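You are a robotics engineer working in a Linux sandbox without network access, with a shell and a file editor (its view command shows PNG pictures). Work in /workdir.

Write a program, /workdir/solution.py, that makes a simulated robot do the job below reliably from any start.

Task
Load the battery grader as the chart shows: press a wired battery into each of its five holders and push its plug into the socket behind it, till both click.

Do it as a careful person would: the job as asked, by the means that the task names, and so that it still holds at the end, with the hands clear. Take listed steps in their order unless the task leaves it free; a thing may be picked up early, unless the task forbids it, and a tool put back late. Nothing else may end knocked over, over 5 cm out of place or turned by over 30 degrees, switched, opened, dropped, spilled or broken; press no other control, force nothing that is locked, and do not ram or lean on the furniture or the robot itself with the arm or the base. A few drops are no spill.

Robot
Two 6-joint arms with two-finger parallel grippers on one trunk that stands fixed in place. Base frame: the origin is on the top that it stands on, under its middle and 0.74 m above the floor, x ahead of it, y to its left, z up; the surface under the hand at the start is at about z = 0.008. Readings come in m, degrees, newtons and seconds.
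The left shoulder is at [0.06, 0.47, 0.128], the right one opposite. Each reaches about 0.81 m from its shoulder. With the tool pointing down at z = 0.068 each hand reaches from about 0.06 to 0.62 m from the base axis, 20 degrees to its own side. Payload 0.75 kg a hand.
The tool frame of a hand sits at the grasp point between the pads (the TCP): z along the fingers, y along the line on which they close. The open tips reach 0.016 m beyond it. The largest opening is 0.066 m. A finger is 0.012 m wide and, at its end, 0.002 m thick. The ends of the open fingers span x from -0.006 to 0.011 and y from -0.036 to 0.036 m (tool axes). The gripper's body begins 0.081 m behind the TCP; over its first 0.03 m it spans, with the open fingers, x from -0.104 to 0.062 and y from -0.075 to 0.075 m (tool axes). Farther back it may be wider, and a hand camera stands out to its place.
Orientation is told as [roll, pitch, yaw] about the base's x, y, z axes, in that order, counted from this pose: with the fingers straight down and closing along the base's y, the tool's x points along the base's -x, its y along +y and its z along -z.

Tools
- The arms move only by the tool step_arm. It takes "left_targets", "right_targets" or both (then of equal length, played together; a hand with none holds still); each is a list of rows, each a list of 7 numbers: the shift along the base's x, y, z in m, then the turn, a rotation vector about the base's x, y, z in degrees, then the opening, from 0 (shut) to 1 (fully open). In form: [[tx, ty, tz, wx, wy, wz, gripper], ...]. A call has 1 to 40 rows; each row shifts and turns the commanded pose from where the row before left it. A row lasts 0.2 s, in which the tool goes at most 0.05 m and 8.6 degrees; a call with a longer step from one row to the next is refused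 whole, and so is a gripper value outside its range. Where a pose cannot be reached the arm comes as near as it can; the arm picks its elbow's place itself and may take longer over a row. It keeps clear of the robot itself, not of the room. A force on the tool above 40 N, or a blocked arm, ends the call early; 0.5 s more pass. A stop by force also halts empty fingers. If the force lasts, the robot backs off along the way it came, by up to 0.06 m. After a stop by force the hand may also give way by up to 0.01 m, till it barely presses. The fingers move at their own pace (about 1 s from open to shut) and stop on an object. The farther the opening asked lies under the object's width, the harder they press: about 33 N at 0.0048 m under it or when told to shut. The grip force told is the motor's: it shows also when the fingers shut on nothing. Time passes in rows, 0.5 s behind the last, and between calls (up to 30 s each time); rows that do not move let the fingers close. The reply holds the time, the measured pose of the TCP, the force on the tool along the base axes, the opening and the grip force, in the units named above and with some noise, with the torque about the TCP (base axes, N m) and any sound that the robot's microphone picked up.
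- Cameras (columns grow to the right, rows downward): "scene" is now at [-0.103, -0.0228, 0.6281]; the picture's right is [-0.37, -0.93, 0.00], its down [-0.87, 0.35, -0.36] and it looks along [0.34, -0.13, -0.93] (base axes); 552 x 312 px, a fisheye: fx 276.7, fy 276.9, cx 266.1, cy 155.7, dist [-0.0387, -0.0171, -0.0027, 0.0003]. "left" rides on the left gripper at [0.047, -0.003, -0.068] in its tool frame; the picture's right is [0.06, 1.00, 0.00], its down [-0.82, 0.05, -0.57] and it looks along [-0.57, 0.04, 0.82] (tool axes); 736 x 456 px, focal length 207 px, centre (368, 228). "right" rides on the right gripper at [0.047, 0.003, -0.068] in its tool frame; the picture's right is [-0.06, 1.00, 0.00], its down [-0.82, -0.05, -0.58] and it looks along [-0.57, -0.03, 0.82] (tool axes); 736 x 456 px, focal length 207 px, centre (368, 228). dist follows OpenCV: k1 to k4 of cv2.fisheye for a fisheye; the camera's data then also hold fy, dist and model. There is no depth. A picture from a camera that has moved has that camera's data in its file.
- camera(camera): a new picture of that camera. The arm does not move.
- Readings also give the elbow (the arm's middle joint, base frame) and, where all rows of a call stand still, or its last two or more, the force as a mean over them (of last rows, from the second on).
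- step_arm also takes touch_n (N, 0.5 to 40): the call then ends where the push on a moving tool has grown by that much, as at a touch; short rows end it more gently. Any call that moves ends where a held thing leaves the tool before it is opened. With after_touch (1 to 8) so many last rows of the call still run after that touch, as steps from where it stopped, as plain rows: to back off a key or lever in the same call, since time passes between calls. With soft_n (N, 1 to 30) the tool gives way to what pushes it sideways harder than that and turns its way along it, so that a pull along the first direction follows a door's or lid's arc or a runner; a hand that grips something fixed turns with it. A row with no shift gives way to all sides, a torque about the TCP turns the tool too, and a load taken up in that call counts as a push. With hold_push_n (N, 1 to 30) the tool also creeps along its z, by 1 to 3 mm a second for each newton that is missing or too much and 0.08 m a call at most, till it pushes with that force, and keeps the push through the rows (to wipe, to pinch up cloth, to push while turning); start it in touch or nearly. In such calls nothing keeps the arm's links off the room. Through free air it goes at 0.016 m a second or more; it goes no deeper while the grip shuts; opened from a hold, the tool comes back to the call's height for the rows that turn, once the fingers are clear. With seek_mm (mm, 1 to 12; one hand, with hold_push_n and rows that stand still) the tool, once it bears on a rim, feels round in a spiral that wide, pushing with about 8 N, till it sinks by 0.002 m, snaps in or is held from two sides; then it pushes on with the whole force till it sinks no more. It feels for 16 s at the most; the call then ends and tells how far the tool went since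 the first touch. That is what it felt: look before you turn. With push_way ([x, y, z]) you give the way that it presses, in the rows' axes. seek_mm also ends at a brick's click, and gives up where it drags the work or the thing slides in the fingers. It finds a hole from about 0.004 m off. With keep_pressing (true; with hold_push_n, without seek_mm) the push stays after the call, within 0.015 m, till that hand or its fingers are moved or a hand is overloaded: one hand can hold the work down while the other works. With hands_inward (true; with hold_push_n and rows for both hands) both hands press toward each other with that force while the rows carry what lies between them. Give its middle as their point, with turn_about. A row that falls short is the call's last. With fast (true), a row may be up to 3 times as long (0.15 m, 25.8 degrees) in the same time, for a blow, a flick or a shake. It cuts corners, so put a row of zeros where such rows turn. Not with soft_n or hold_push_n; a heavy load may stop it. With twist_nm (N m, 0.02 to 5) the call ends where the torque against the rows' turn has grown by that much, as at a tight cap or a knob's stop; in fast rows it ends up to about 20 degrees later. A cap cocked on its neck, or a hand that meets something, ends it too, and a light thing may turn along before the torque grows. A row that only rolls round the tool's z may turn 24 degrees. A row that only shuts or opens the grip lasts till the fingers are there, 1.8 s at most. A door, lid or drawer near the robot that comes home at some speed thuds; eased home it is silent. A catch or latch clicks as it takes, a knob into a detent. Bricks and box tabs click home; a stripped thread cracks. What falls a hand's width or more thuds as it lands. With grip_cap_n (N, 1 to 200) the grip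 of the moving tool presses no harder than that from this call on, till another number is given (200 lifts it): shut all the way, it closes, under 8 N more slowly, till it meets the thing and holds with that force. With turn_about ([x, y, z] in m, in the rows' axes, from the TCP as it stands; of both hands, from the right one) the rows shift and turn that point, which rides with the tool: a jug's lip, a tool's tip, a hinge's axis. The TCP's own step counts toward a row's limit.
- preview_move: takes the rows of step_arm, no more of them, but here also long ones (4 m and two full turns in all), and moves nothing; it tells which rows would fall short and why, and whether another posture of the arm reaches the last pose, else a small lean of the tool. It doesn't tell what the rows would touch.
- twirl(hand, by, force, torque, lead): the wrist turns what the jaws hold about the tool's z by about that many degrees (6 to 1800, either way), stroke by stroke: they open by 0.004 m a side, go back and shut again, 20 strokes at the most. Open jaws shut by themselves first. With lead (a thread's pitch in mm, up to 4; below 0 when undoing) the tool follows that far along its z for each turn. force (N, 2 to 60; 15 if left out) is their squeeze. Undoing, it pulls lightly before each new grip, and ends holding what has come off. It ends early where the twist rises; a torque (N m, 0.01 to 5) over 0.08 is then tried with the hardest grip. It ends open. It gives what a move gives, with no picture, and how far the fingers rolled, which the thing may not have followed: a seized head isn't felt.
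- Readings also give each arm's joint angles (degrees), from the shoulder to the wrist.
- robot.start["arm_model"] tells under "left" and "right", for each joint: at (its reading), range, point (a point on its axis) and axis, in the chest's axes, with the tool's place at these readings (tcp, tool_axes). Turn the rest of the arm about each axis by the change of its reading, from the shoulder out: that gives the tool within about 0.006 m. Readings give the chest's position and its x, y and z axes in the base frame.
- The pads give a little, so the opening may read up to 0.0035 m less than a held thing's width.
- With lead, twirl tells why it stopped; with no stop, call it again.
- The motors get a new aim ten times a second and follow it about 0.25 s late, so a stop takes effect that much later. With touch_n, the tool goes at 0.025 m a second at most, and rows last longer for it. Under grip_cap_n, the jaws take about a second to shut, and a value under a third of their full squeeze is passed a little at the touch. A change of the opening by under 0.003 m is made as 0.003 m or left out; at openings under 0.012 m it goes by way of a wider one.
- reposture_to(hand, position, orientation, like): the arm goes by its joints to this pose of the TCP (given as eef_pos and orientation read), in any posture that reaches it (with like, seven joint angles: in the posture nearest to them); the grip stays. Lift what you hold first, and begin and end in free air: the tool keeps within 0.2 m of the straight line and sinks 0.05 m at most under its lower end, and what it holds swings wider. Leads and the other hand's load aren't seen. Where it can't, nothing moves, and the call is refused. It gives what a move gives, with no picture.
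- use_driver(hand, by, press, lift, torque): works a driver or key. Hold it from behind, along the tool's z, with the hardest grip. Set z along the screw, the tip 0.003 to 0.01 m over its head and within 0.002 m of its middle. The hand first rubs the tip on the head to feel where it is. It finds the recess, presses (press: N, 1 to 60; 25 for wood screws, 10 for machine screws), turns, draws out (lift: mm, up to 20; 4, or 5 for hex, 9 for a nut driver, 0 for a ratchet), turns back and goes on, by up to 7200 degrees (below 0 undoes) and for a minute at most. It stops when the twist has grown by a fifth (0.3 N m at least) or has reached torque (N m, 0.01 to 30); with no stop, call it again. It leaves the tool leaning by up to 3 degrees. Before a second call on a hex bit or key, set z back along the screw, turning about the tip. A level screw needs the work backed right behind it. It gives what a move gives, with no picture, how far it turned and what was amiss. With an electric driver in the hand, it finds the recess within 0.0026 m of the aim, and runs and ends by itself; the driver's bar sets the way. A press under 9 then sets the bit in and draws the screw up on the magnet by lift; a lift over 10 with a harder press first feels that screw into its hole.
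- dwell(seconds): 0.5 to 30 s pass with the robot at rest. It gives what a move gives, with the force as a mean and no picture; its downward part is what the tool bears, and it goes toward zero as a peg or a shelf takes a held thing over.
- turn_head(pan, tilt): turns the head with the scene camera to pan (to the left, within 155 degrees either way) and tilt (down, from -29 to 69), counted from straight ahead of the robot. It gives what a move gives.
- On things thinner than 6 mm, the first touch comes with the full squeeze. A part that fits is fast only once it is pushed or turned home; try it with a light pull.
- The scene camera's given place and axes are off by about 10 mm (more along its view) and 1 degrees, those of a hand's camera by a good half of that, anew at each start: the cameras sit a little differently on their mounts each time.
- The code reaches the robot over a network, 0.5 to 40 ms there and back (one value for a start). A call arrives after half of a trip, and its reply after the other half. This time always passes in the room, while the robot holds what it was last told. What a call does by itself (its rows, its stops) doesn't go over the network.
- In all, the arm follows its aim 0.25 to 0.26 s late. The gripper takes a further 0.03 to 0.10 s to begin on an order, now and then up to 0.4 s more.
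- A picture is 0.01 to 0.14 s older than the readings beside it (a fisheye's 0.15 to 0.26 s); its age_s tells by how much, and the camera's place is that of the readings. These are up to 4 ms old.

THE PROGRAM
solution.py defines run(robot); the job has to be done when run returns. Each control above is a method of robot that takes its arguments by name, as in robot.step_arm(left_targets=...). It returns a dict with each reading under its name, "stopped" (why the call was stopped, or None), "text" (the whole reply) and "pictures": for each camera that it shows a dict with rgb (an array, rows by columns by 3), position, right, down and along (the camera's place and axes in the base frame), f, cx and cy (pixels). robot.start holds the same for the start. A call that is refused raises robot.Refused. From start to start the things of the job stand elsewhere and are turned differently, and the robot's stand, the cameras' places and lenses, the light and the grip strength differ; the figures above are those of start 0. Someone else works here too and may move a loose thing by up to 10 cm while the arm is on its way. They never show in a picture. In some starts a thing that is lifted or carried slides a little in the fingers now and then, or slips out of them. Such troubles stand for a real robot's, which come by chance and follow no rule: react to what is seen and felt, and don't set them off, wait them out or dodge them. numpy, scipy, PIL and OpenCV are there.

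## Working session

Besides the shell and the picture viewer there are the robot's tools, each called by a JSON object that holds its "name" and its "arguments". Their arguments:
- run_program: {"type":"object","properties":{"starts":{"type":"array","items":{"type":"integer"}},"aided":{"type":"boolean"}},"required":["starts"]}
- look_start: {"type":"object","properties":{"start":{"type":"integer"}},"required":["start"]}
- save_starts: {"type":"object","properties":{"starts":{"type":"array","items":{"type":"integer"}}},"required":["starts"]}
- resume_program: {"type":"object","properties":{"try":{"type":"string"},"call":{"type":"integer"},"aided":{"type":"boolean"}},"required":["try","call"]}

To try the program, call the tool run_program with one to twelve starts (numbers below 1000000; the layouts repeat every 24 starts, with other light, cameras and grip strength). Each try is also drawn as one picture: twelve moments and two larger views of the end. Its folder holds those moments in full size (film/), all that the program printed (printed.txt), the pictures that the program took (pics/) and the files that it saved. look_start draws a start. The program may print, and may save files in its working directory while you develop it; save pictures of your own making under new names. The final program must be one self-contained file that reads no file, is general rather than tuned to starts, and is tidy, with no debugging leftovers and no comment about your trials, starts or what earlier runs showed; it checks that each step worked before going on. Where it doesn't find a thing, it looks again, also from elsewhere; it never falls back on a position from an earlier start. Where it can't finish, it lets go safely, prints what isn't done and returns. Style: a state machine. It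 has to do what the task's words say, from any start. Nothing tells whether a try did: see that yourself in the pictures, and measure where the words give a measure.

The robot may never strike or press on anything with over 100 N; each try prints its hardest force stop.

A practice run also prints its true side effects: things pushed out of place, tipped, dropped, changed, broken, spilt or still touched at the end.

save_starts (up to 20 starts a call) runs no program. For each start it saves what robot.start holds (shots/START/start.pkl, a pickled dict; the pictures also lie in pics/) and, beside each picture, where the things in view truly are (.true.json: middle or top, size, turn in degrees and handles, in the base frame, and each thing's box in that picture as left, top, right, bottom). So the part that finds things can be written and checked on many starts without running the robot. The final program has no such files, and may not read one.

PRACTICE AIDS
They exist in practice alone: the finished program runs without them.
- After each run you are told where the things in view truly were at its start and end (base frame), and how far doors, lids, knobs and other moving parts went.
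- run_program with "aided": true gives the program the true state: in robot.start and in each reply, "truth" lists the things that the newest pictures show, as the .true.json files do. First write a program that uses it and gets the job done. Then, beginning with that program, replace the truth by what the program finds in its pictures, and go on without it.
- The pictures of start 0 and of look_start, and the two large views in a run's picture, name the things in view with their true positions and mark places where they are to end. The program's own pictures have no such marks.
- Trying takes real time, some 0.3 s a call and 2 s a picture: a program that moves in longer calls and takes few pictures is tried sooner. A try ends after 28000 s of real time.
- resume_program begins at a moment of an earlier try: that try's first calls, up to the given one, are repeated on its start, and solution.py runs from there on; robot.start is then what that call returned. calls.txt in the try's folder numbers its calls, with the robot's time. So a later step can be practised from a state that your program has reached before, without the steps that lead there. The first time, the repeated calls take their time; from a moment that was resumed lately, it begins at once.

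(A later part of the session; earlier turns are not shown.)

```bash
cd /workdir && wc -l src/*.py dev/*.py && cat src/e_job.py
```

```text
   175 src/a_head.py
   287 src/b_vision.py
    81 src/b_wlead.py
   132 src/b_xplug.py
   420 src/c_arm.py
   660 src/e_job.py
    25 dev/base.py
    42 dev/drv.py
    10 dev/dshow.py
    17 dev/e1.py
    24 dev/e10.py
    43 dev/e11.py
     8 dev/e12.py
    26 dev/e2.py
    29 dev/e3.py
    12 dev/e4.py
    16 dev/e5.py
    48 dev/e6.py
    16 dev/e7.py
    11 dev/e8.py
    26 dev/e9.py
     5 dev/emb.py
     8 dev/ends.py
    86 dev/fit0.py
    48 dev/fit1.py
    54 dev/fit2.py
    30 dev/fit3.py
    13 dev/geo.py
    25 dev/lib.py
    15 dev/mont.py
     8 dev/mv.py
    20 dev/odd.py
    48 dev/p1.py
    52 dev/p2.py
     3 dev/res.py
    30 dev/sim_settle.py
    16 dev/t1.py
    14 dev/t10.py
    13 dev/t11.py
     9 dev/t2.py
    31 dev/t3.py
    10 dev/t4.py
    11 dev/t5.py
    21 dev/t6.py
    14 dev/t7.py
    15 dev/t8.py
    15 dev/t9.py
    12 dev/v1.py
    12 dev/v2.py
     9 dev/v3.py
     9 dev/v4.py
    12 dev/v5.py
    47 dev/x_common.py
    20 dev/x_dev.py
  2843 total

# ---------------------------------------------------------------------------- the job

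State = Enum("State", "FIND_GRADER CALIBRATE PLAN SURVEY INSPECT CHOOSE FETCH PICK_CELL CARRY_CELL PRESS_CELL "
                      "FIND_PLUG RELAY PICK_PLUG CARRY_PLUG TOUCH_PANEL PUSH_PLUG CHECK FINISH")
SIDES = {"left": 1, "right": -1}
CHANNELS = (0, 1, 4, 3, 2)
TRIES = 8
TRAVEL_Z = 0.16
LIFT = 0.19
CELL_GRIP, PLUG_GRIP = (0.014, 0.021), (0.009, 0.0135)
# Forces of the pushes. A battery that does not click is slid to and fro, off the holder's end walls.
CELL_FORCES = np.array([(ahead, 0, -down) for down, ahead in (
    (0, 0), (0, 0), (3, 0), (7, 0), (11, 0), (15, 0), (20, 0), (16, 12), (21, 12), (16, -12), (21, -12), (25, 0), (31, 0))])
TOUCH_FORCES = np.outer((0, 0, 0, 0, 1, 2, 3), AHEAD)
PLUG_FORCES = np.outer((0, 0, 1, 3, 6, 10, 13, 16, 19, 22, 34), AHEAD)
# The battery's way down: how far behind and over its seat it is, and its pitch in degrees.
LAYING = ((0.055, 0.18, 15), (0.055, 0.15, 15), (0.028, 0.125, 15), (0.003, 0.085, 10), (-0.003, 0.045, 0), (0, 0.025, 0))
# The fingertips' way that lays down a battery which hangs by its lead: how far ahead and how high they are.
TOWING = ((0, 0.235), (0, 0.2), (0.06, 0.165), (0.125, 0.1), (0.18, 0.04), (0.205, 0.025), (0.24, 0.022))
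# Where to look at a place from: the fingertips' x and y from it and their height, yaw and tilt in degrees.
HIGH = ((0.10, 0.05, 0.15, 0, 10), (0.05, -0.05, 0.15, 0, 5))
STEEP = ((0.0, -0.04, 0.11, 0, 5), (0.045, 0, 0.11, 0, -5), (0.0, 0.04, 0.11, 0, 5))
SLANT = ((-0.06, -0.025, 0.12, 22, 20), (-0.07, 0, 0.14, 0, 12), (-0.06, 0.025, 0.12, -22, 20))


class Setback(Exception):
    """A step that did not work."""


def need(condition, trouble):
    if not condition:
        raise Setback(trouble)


def squared(held):
    """A held thing's pose in the tool frame, once the pads have centred and squared it."""
    x = unit(held[:3, 0] * (1, 0, 1))
    y = np.array([0, np.sign(held[1, 1]), 0])
    return pose(np.stack([x, y, np.cross(x, y)], axis=1), held[:3, 3] * (1, 0, 1))


def plug_hold(plug, angles):
    """The deepest hold on a plug, in its frame, that keeps the gripper clear; None if there is none."""
    plug = shifted(plug, z=sinking(apply(plug, PLUG_CORNERS)))
    holds = (tip_pose((x * MM, 0, z * MM), *angles) for z, x in product((-4.5, -3, -1.5, 0), (9, 7)))
    return next((hold for hold in holds if is_clear(plug @ hold, 0.021) and is_clear(drawn_back(plug @ hold, 0.02), 0.03)), None)


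def plug_grasps(plug):
    """The ways to take a plug so that it can be pushed home, the best first: its pose, either side up, and the tool's angles on it."""
    ways = []
    for face, *angles in product((plug, rolled(plug, np.pi)), (0, 15, -15, 28, -28), (30, 38, 22, 45), (0, 12, -12, 24, -24)):
        lean = np.arccos(-(face @ tip_pose((0, 0, 0), *np.multiply(angles, DEG)))[2, 2]) / DEG
        hold = plug_hold(face, np.multiply(angles, DEG)) if lean < 72 else None
        if hold is not None:
            cost = np.abs(np.subtract(angles, (0, 30, 0))) @ (0.12, 0.2, 0.17) + max(lean - 55, 0) / 5 + apply(hold, TIP)[2] / MM
            ways.append((cost, face, np.multiply(angles, DEG)))
    return [way[1:] for way in sorted(ways, key=lambda way: way[0])]


def pinches(piece, twist):
    """The tool poses that pinch a piece of lead and keep the gripper clear, the best first."""
    place = piece[:3, 3] + (0, 0, sinking(piece[None, :3, 3] - (0, 0, 1.5 * MM)))
    pitch = np.clip(np.arcsin(piece[2, 0]), -15 * DEG, 40 * DEG)
    for tilt, roll in product((pitch, pitch + 20 * DEG, 0), (twist, 0, 25 * DEG, -25 * DEG)):
        tools = (drawn_back(tip_pose(place, heading(piece), tilt, roll), -depth * MM) for depth in (5, 3, 1.3))
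        tool = next((tool for tool in tools if is_clear(tool, 0.014) and is_clear(drawn_back(tool, 0.02), 0.02)), None)
        if tool is not None:
            yield tool


class Battery:
    """A battery: where the survey saw it and, once it is inspected, its pose and its lead."""

    def __init__(self, spot):
        self.spot, self.inspected = spot, False
        self.pose = self.lead = self.views = None
        self.side = "left" if spot[1, 3] > 0 else "right"

    def tail(self):
        """Where its lead ends, in its own frame."""
        return apply(inv(self.pose), self.lead[-1])

    def curled(self):
        """Whether its plug lies anywhere but straight ahead of it."""
        return np.linalg.norm(self.tail()[:2] - (0.17, 0)) > 0.035

    def tucked(self):
        """Whether its lead runs back so close to it that the holder would trap the lead."""
        x, y, z = apply(inv(self.pose), self.lead[3:]).T
        return np.any((np.abs(x) < CELL_HALF - 0.005) & (np.hypot(y, z) < 0.015) & (z < 0.004))

    def lies_under(self, other):
        """Whether lifting this one would drag the other: of two crossed leads, the shorter arm is on top."""
        for one, two, lead_low in ((self, other, True), (other, self, False)):
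            local = apply(inv(two.pose), one.lead[2:])
            over = (np.abs(local[:, 0]) < CELL_HALF) & (np.abs(local[:, 1]) < CELL_R / 2)
            if over.any():
                return (local[over, 2].mean() < CELL_R / 2) == lead_low
        gaps = np.linalg.norm(self.lead[:, None, :2] - other.lead[:, :2], axis=2)
        mine, theirs = np.unravel_index(np.argmin(gaps), gaps.shape)
        return gaps.min() < 0.005 and theirs < mine


class Job:
    """The state machine: each state's method does one step, checks it, and names the next state."""

    def __init__(self, robot):
        self.robot = robot
        self.hands = {side: Hand(robot, side) for side in SIDES}
        self.hand = self.hands["left"]
        self.scene_fix = None
        self.loose, self.seated, self.plugged = [], {}, set()
        self.battery = self.channel = self.plug = self.angles = self.lead = self.views = self.held = None
        self.goal, self.failures, self.bad_spots = "setup", Counter(), []
        self.pushes = 0

    # Getting about.

    def rise(self, hand, height=TRAVEL_Z):
        if hand.tip()[2] < height - 0.02:
            hand.move(shifted(hand.tool(), z=height - hand.tip()[2]))

    def park(self, hand):
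        """Take a hand out of the other's way and out of the scene camera's view."""
        place = apply(hand.stand, (0.28, 0.47 * SIDES[hand.side], 0.2))
        if np.linalg.norm(hand.tip() - place) > 0.03:
            self.rise(hand)
            hand.opening = FULL_OPENING
            hand.move(tip_pose(place))

    def take(self, hand):
        """Go on with this hand."""
        for other in self.hands.values():
            if other is not hand:
                self.park(other)
        self.hand = hand

    def holds(self, widths):
        return self.hand.opening == 0 and widths[0] < self.hand.value("width") < widths[1]

    def release(self, opening):
        self.hand.grip(opening)
        self.hand.move(drawn_back(self.hand.tool(), 0.03), pace=0.015)

    # Looking.

    def scene(self, pan):
        """A picture of the scene camera, with the camera's place as the robot tells it."""
        self.robot.turn_head(pan=pan, tilt=68)
        view = View(self.robot.camera(camera="scene")["pictures"]["scene"])
        view.camera = view.told
        return view

    def look_at(self, place, stations):
        """Pictures of a place from those of the stations that the hand gets to."""
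        self.rise(self.hand, 0.13)
        self.hand.opening = FULL_OPENING
        views = [self.hand.look_from(tip_pose((place[0] + x, place[1] + y, z), yaw * DEG, tilt * DEG))
                 for x, y, z, yaw, tilt in stations]
        return [view for view in views if view is not None]

    def new_spots(self, view, known):
        """The loose batteries in a picture that are not among the known ones."""
        taken = known + [seat_pose(channel) for channel in self.seated]
        cells = find_cells(view, (-0.08, 0), (0.33, 0.66), 2 * MM)
        return [cell for cell in cells if abs(apply(inv(self.hand.stand), cell[:3, 3])[1]) < 0.6
                and all(distance(cell, other) > 0.018 for other in taken)]

    def see_cell(self, view, guess, radius, heights):
        """The pose of the battery that lies nearest to a guess, or None."""
        fits = []
        for height in heights:
            cells = find_cells(view, guess[:2, 3], (radius + 0.04,) * 2, 1.5 * MM, height)
            if cells:
                cell = min(cells, key=lambda cell: distance(cell, guess))
                cell = cell if cell[:3, 0] @ guess[:3, 0] > 0 else reversed_pose(cell)
                spread = [1e-4, (3 if height < 0.015 else 12) * DEG, 10 * DEG, 0.005, 0.005, 0.005]
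                fits.append(Fit(view, cell_outline, view.camera, cell, spread, (8, 5, 3, 2)))
        best = max(fits, key=lambda fit: fit.count, default=None)
        return best.pose if best and best.count >= 25 else None

    def follow_lead(self, views, cell):
        """The traces of a battery's lead. Adds pictures while in doubt."""
        for index in (4, 18, None):
            traces = trace_lead(views, cell)
            lead, score = traces[0]
            unseen = sum(view.shows(lead) for view in views) < 2
            note("lead", len(views), round(score, 2), unseen.sum(), apply(inv(cell), lead[-1]).round(3))
            if index is None or score > 0.2 and unseen.sum() < 3:
                return traces
            views += self.look_at(lead[unseen].mean(axis=0) if unseen.sum() >= 3 and score > 0 else lead[index], STEEP)

    def see_held_cell(self):
        """Find how the battery now lies in the hand."""
        hand = self.hand
        need(self.holds(CELL_GRIP), "the battery has slipped out")
        view = hand.look()
        hand.find_grader(view)
        spread = [1e-4, 3 * DEG, 1.5 * DEG, 0.005, 0.001, 0.003]
        fits = [Fit(view, cell_outline, hand.mount, self.held @ pose(None, (x, 0, 0)), spread, (12, 6, 3, 2))
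                for x in (0, -0.008, 0.008)]
        fit = max(fits, key=lambda fit: fit.count)
        note("held cell", pp(inv(self.held) @ fit.pose), [f.count for f in fits])
        need(fit.count >= 25, "the battery is not seen between the fingers")
        self.held = fit.pose

    def see_held_plug(self):
        """Find how the plug now lies in the hand."""
        hand = self.hand
        need(self.holds(PLUG_GRIP), "the plug has slipped out")
        view = hand.look()
        hand.find_grader(view)
        spread = [1 * DEG, 4 * DEG, 1 * DEG, 1 * MM, 0.5 * MM, 1.5 * MM]
        guesses = [shifted(self.held, x=x, z=z) for x, z in 2 * MM * np.array([(0, 0), (1, 0), (-1, 0), (0, 1), (0, -1)])]
        fits = [Fit(view, held_plug_outline, hand.mount, guess, spread, (5, 3, 2), PLUG_BODY.mean(axis=0)) for guess in guesses]
        fit = max(fits, key=lambda fit: fit.count // 3)
        note("held plug", pp(inv(self.held) @ fit.pose), [f.count for f in fits], "at", pp(inv(socket_pose(self.channel)) @ hand.tool() @ fit.pose))
        keep("held", hand.tool() @ fit.pose, [view])
        need(fit.count >= 15, "the plug is not seen between the fingers")
        self.held = fit.pose

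    # Setting up.

    def find_grader(self):
        for hand in self.hands.values():
            self.park(hand)
        for pan in (0, 20, -20):
            view = self.scene(pan)
            row = find_holder_row(view, (0.28, 0), (0.3, 0.4))
            if row is not None:
                self.scene_fix = righted(view.told, row) @ inv(view.told)
                for hand in self.hands.values():
                    hand.stand = inv(flat_pose((*row[0], 0), row[1]))
                return State.CALIBRATE
        raise Setback("the grader is not in sight")

    def calibrate(self):
        for hand in self.hands.values():
            side = SIDES[hand.side]
            self.take(hand)
            pictures = [View(self.robot.start["pictures"][hand.side])]
            for x, y, z in ((0.015, 0.10, 0.17), (0.02, 0.06, 0.21), (0.0, 0.13, 0.20), (0.04, 0.08, 0.24)):
                hand.move(tip_pose((x, side * y, z)))
                pictures.append(hand.look())
                if not any(hand.find_mount(view) for view in pictures):
                    continue
                view = pictures[-1]
                view.camera = hand.tool() @ hand.mount
                row = find_holder_row(view, (0, 0), (0.12, 0.25))
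                if row is not None and hand.find_grader(view, righted(view.camera, row), (8, 5, 3, 2)):
                    break
            else:
                raise Setback(f"the {hand.side} camera does not find the grader")
            for place, yaw, tilt in (((0.02, 0.12, 0.08), -0.5, 0.3), ((0, 0.10, 0.06), 0, 0), ((0.06, 0.08, 0.06), 0, 0.6)):
                if hand.move(tip_pose(np.multiply(place, (1, side, 1)), side * yaw, tilt)):
                    hand.find_grader(hand.look(), reaches=(12, 6, 3, 2))
        return State.PLAN

    def plan(self):
        """Batteries come first, then the plugs of curled leads, then the others; what has failed often waits."""
        self.held = None
        unplugged = [channel for channel in CHANNELS if channel in self.seated and channel not in self.plugged]
        goals = ["battery"] * (len(self.seated) < len(CHANNELS))
        goals += sorted(unplugged, key=lambda channel: not self.seated[channel].curled())
        goals = [goal for goal in goals if self.failures[goal] < TRIES * (2 if goal == "battery" else 1)]
        if not goals:
            return State.CHECK
        self.goal = min(goals, key=lambda goal: self.failures[goal] // (TRIES if goal == "battery" else 2))
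        return State.SURVEY if self.goal == "battery" else State.FIND_PLUG

    # The batteries.

    def survey(self):
        """Find the loose batteries; what is known of one that has not moved is kept."""
        for hand in self.hands.values():
            self.park(hand)
        spots = []
        for pan in (0, 35, -35):
< truncated lines 337-436 >
...me_near(self, hand, tool, opening, onward):
        """Bring a hand close to a grasp, if it can reach that and go on from there."""
        self.take(hand)
        self.rise(hand, 0.13)
        before = drawn_back(tool, 0.02)
        above = shifted(before, z=max(0.03, 0.12 - apply(before, TIP)[2]))
        hand.opening = opening
        if not hand.reaches(above, tool, *onward):
            return False
        need(hand.move(above, shifted(before, z=0.015)) and hand.move(before, pace=0.015), "the hand's way is blocked")
        return True

    def fetch(self):
        """Lift a battery by its lead, which pulls that straight, and lay it out on open bench."""
        hand, lead = self.hand, self.battery.lead
        x, y = self.open_strip()

        def routes(tool, _):
            start, angles = apply(tool, TIP), tool_angles(tool)
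            for share in (1, 0.5, 0):
                yield [tip_pose((*(start + min(t, share) * (lead[0] - start))[:2], z), *(angles + t * ((0, 35 * DEG, 0) - angles)))
                       for t, z in ((0, start[2] + 0.02), (0.5, 0.11), (1, 0.16), (1, TOWING[0][1]))
                       ] + [tip_pose((x + ahead, y, z), 0, min(3 * z, 35 * DEG)) for ahead, z in TOWING]

        route = self.pinch_lead([hand], self.battery.views, lead, routes)
        need(hand.move(*route, pace=0.012), "the battery is caught")
        self.failures["battery"] += 1
        self.release(0.024)
        return State.SURVEY

    def holding(self, cell, held):
        """The tool pose that has the battery at `cell`, rolled about its axis as far as the reach demands."""
        tools = [cell @ pose(rot((-SIDES[self.hand.side] * roll * DEG, 0, 0))) @ inv(held) for roll in range(0, 45, 3)]
        return next((tool for tool in tools if self.hand.stretch(tool) < 0.95), tools[-1])

    def laying_path(self, held):
        """Tool poses that set the hanging plug on top of the grader and end just over the holder."""
        seat = seat_pose(self.channel)
        return [self.holding(pitched(shifted(seat, x=x, z=z), pitch * DEG), held) for x, z, pitch in LAYING]

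    def pick_cell(self):
        hand, cell = self.hand, self.battery.pose
        self.rise(hand)
        hand.opening = 0.04
        for tilt in (15, 25, 5, -10):
            hold = tip_pose((0.002, 0, -0.003), 0, tilt * DEG)
            grasp = cell @ hold
            if hand.reaches(shifted(grasp, z=0.12), grasp, shifted(grasp, z=LIFT), *self.laying_path(inv(hold)),
                            self.holding(seat_pose(self.channel), inv(hold))):
                break
        else:
            self.failures["holder", self.channel] += 1
            return State.FETCH
        need(hand.move(shifted(grasp, z=0.12), shifted(grasp, z=0.04)), "the way to the battery is blocked")
        for opening in (0.034, 0.028):
            seen = self.see_cell(hand.look(), cell, 0.02, (cell[2, 3],))
            need(seen is not None and distance(seen, cell) < 0.02 and seen[:3, 0] @ cell[:3, 0] > 0.95,
                 "the battery is no longer where it was")
            cell, hand.opening = seen, opening
            hand.settle(shifted(cell @ hold, z=0.02), 1.5 * MM, 3)
        hand.settle(cell @ hold, 1 * MM, 4)
        need(np.linalg.norm(hand.tip() - apply(cell @ hold, TIP)) < 0.005, "the fingers do not get around the battery")
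        hand.grip(0)
        need(self.holds(CELL_GRIP), "the fingers missed the battery")
        self.held = squared(inv(hand.tool()) @ cell)
        return State.CARRY_CELL

    def carry_cell(self):
        """Lift the battery until its lead hangs free of all others, and bring it over its holder."""
        hand = self.hand
        path = self.laying_path(self.held)
        for poses, pace in (([shifted(hand.tool(), z=LIFT)], 0.012), (path[:1], 0.025), (path[1:], 0.015)):
            need(hand.move(*poses, pace=pace), "the way to the holder is blocked")
            need(self.holds(CELL_GRIP), "the battery has slipped out")
        return State.PRESS_CELL

    def press_cell(self):
        hand, seat = self.hand, shifted(seat_pose(self.channel), x=1 * MM)  # the arm swings back as it presses
        for _ in range(2):
            self.see_held_cell()
            hand.move(shifted(self.holding(seat, self.held), z=0.024), pace=0.015)
            self.see_held_cell()
            target, middle = self.holding(seat, self.held), self.held[:3, 3]
            need(hand.approach(shifted(target, z=0.012), middle, DOWN, 0.008), "the battery does not get over its holder")
            if hand.press(target, middle, DOWN, CELL_FORCES):
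                self.seated[self.channel] = self.battery
                self.failures["battery"] = 0
                self.release(0.03)
                return State.PLAN
            self.failures["holder", self.channel] += 1
            hand.move(shifted(target, z=0.03), pace=0.015)
        raise Setback("the battery did not click into its holder")

    # The plugs.

    def swing(self, tool, point, length, end):
        """Tool poses that lift a held point of the lead and swing it round the lead's root, unwinding it, to over `end`."""
        root = apply(seat_pose(self.channel), CELL_HALF * AHEAD)
        start, ways = apply(tool, point) - root, np.diff(self.lead[:int(length / LEAD_STEP):3], axis=0)
        angles, final = tool_angles(tool), tool_angles(end)
        angles[0] = np.unwrap(np.r_[0, np.arctan2(ways[:, 1], ways[:, 0]), angles[0]])[-1]
        passed = np.vstack([AHEAD, self.lead[3:int(length / LEAD_STEP)] - root, start])
        bearing = np.unwrap(np.arctan2(passed[:, 1], passed[:, 0]))[-1]
        height = min(0.055, 0.6 * length)
        radii = np.minimum(np.linalg.norm([apply(end, point)[:2] - root[:2], start[:2]], axis=1), np.sqrt((0.85 * length) ** 2 - height ** 2))
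        path = [shifted(tool, *(-0.006 * unit(start[:2])), 0.012)]
        for t in np.linspace(1, 0, int(max(abs(angles[0]), abs(bearing)) / 0.5) + 2):
            turn = tip_pose(root, *(final + t * (angles - final)))[:3, :3]
            place = root + rot((0, 0, t * bearing)) @ (np.interp(t, (0, 1), radii), 0, height)
            path.append(pose(turn, place - turn @ point))
        return path + [end]

    def plugging_path(self, plug, held):
        """Tool poses that bring a plug to the front of its socket.

        From the top of the grader it comes in a little askew, so that the lead bows away from the middle.
        """
        y, side = CHANNEL_Y[self.channel], 1 if self.channel < 3 else -1
        front = flat_pose((0.078, y, 0.04), 0)
        if distance(plug, socket_pose(self.channel)) < 0.009 and abs(plug[2, 3] - SOCKET_Z) < 0.004:
            way = [shifted(plug, x=-0.015)]
        elif plug[0, 3] > PANEL_X - 0.01 and plug[2, 3] > TOP_Z and plug[0, 0] > 0.5:
            way = [shifted(plug, -0.006, 0, 0.012)] + [pitched(flat_pose((x, y + side * 0.008, z), -side * 20 * DEG), pitch * DEG)
                                                       for x, z, pitch in ((0.125, 0.078, 15), (0.082, 0.07, 5))]
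        else:
            return self.swing(plug @ inv(held), held[:3, 3], LEAD_LENGTH, front @ inv(held))
        return [frame @ inv(held) for frame in way + [front]]

    def hands_for(self, channel):
        """Both hands, the one that is nearer to a channel's socket first."""
        tool = socket_pose(channel) @ tip_pose((0, 0, 0), 0, 30 * DEG)
        return sorted(self.hands.values(), key=lambda hand: hand.stretch(tool))

    def find_plug(self):
        """Follow a seated battery's lead to its plug."""
        self.channel = self.goal
        seat = seat_pose(self.channel)
        self.take(self.hands_for(self.channel)[0])
        curled = self.seated[self.channel].tail()[0] < 0.12
        self.views = self.look_at((0.05, seat[1, 3]), STEEP) if curled else self.look_at((0.15, seat[1, 3]), SLANT)
        need(len(self.views) > 1, "the lead cannot be looked at")
        for stations in (None, STEEP, SLANT):
            if stations:
                self.views += self.look_at(self.lead[-1], stations)
            traces = self.follow_lead(self.views, seat)
            need(traces[0][1] > 0.1, "the lead cannot be followed")
            self.plug, score, self.lead = locate_plug(self.views, traces)
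            note("plug", len(self.views), pp(self.plug), round(score))
            keep("plug", self.plug, self.views)
            if score > (65 if stations is None else 50) and belongs(self.views, self.plug, self.lead):
                return State.RELAY if self.failures[self.goal] % 3 == 2 else State.PICK_PLUG
        self.plug, self.lead = None, traces[0][0]
        return State.RELAY

    def relay(self):
        """Lay a lead whose plug cannot be taken straight ahead, up to the top of the grader, and roll the plug flat."""
        root = apply(seat_pose(self.channel), CELL_HALF * AHEAD)
        twist = 0 if self.plug is None else np.arctan(self.plug[2, 1] / (self.plug[2, 2] + 1e-9)) / 2

        def routes(tool, length):
            point = TIP - (0, 0, 0.005)
            end = tip_pose(root + 0.9 * length * unit(np.array([0.11, 0, 0.048])), 0, 20 * DEG, tool_angles(tool)[2] - 2 * twist)
            route = self.swing(tool, point, length, end)
            return [route] * all(is_clear(tool, 0.012) for tool in route[1:])

        route = self.pinch_lead(self.hands_for(self.channel), self.views, self.lead, routes, twist)
        need(self.hand.move(*route[:-1], pace=0.012) and self.hand.move(route[-1], pace=0.008), "the lead is caught")
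        self.failures[self.goal] += 1
        self.release(0.024)
        return State.FIND_PLUG if self.failures[self.goal] < TRIES else State.PLAN

    def pick_plug(self):
        for (plug, self.angles), hand in product(plug_grasps(self.plug), self.hands_for(self.channel)):
            hold = plug_hold(plug, self.angles)
            path = self.plugging_path(plug, squared(inv(hold)))
            if (hand.can_link([plug @ hold] + path + [socket_pose(self.channel) @ inv(squared(inv(hold)))])
                    and all(is_clear(tool, 0.012) for tool in path[1:]) and self.come_near(hand, plug @ hold, 0.03, path)):
                break
        else:
            return State.RELAY
        for gap in (0.008, 0):
            view = hand.look()
            hand.find_grader(view)
            seen, score = fit_plug(sights_of([view], (2, 1.3, 0.8)), plug, np.r_[[5 * DEG] * 3, [1.5 * MM] * 3])
            note("pregrasp", pp(seen), round(score), (self.angles / DEG).round(), (apply(hold, TIP) / MM).round(1))
            keep("pregrasp", seen, [view])
            need(score > 12, "the plug is no longer where it was")
            plug, hand.opening = seen, 0.022
            deeper = plug_hold(plug, self.angles)
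            hold = hold if deeper is None else deeper
            hand.settle(drawn_back(plug @ hold, gap), 1 * MM, 4)
        hand.grip(0)
        note("width", hand.value("width"))
        need(self.holds(PLUG_GRIP), "the fingers missed the plug")
        self.held = squared(inv(hand.tool()) @ plug)
        return State.CARRY_PLUG

    def carry_plug(self):
        hand = self.hand
        *over, front = self.plugging_path(hand.tool() @ self.held, self.held)
        need(hand.move(*over, pace=0.012) and hand.settle(over[-1], 4 * MM, 3) and hand.move(front, pace=0.012),
             "the way to the socket is blocked")
        self.see_held_plug()
        self.pushes = 0
        return State.TOUCH_PANEL

    def nose_at(self, depth, height=0):
        """The tool pose that has the plug's nose that deep in the panel and that far over the socket's middle."""
        return shifted(socket_pose(self.channel), x=PLUG_BODY[1, 0] - NOSE_TIP[0] + depth, z=height) @ inv(self.held)

    def touch_panel(self):
        """A picture tells only along which ray the plug lies; a light touch over the socket tells how far."""
        hand, nose = self.hand, apply(self.held, NOSE_TIP)
        need(hand.approach(self.nose_at(-0.003, 0.005), nose, AHEAD, 0.010), "the plug does not get to the panel")
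        hand.press(self.nose_at(0.005, 0.005), nose, AHEAD, TOUCH_FORCES, stay=True)
        self.see_held_plug()
        eye, edge = apply(hand.tool(), hand.mount[:3, 3]), apply(hand.tool() @ self.held, PLUG_NOSE[1] * (1, 0, 1))
        shift = (edge - eye) * (PANEL_X - edge[0]) / (edge - eye)[0]
        note("touch", shift / MM)
        self.held = shifted(self.held, *(hand.tool()[:3, :3].T @ shift))
        hand.relax()
        need(np.linalg.norm(shift) < 0.006, "the plug does not touch the panel where it should")
        return State.PUSH_PLUG

    def push_plug(self):
        hand, nose = self.hand, apply(self.held, NOSE_TIP)
        need(hand.approach(self.nose_at(-0.001), nose, AHEAD, 0.012), "the plug does not get to its socket")
        self.pushes += 1
        if not hand.press(self.nose_at(0.007), nose, AHEAD, PLUG_FORCES):
            need(self.pushes < 3, "the plug did not click into its socket")
            hand.move(self.nose_at(-0.012), pace=0.01)
            self.see_held_plug()
            return State.TOUCH_PANEL
        self.plugged.add(self.channel)
        self.release(0.022)
        return State.PLAN

    # The end, and setbacks.

    def check(self):
        return State.FINISH

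    def finish(self):
        for hand in self.hands.values():
            self.park(hand)

    def let_go(self):
        """Set down what the hand holds, a battery on the bench and a plug on top of the grader, and draw back."""
        hand = self.hand
        hand.relax()
        if self.holds(CELL_GRIP):
            place = flat_pose((-0.02, 0.26 * SIDES[hand.side], CELL_R + 0.001), 0)
            self.rise(hand, LIFT)
            hand.move(*(shifted(place, x=x, z=z) @ inv(self.held) for x, z in ((0.1, LIFT), (0.08, 0.12), (0, 0.02))), pace=0.02)
            hand.settle(place @ inv(self.held), 2 * MM, 3)
        elif self.holds(PLUG_GRIP) and self.held is not None:
            y = CHANNEL_Y[self.channel]
            hand.move(*(pitched(flat_pose((x, y, z), 0), pitch * DEG) @ inv(self.held)
                        for x, z, pitch in ((0.085, 0.04, 0), (0.09, 0.075, 10), (0.145, 0.076, 20))), pace=0.012)
        elif hand.opening == 0 and self.goal == "battery":
            hand.move(tip_pose((*hand.tip()[:2], ground(hand.tip(), 0.05) + 0.03)), pace=0.015)
        self.release(max(hand.opening, 0.028))
        self.rise(hand)

    def step(self, state):
        """Run one state, and give the next."""
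        try:
            return getattr(self, state.name.lower())()
        except (Setback, self.robot.Refused) as trouble:
            print(f"{state.name}: {trouble}")
            self.failures[self.goal] += 1
            self.let_go()
            if self.goal == "setup":
                return State.FIND_GRADER if self.failures["setup"] < TRIES else State.FINISH
            return State.PLAN


def run(robot):
    job, state = Job(robot), State.FIND_GRADER
    while state is not None:
        state = job.step(state)
```

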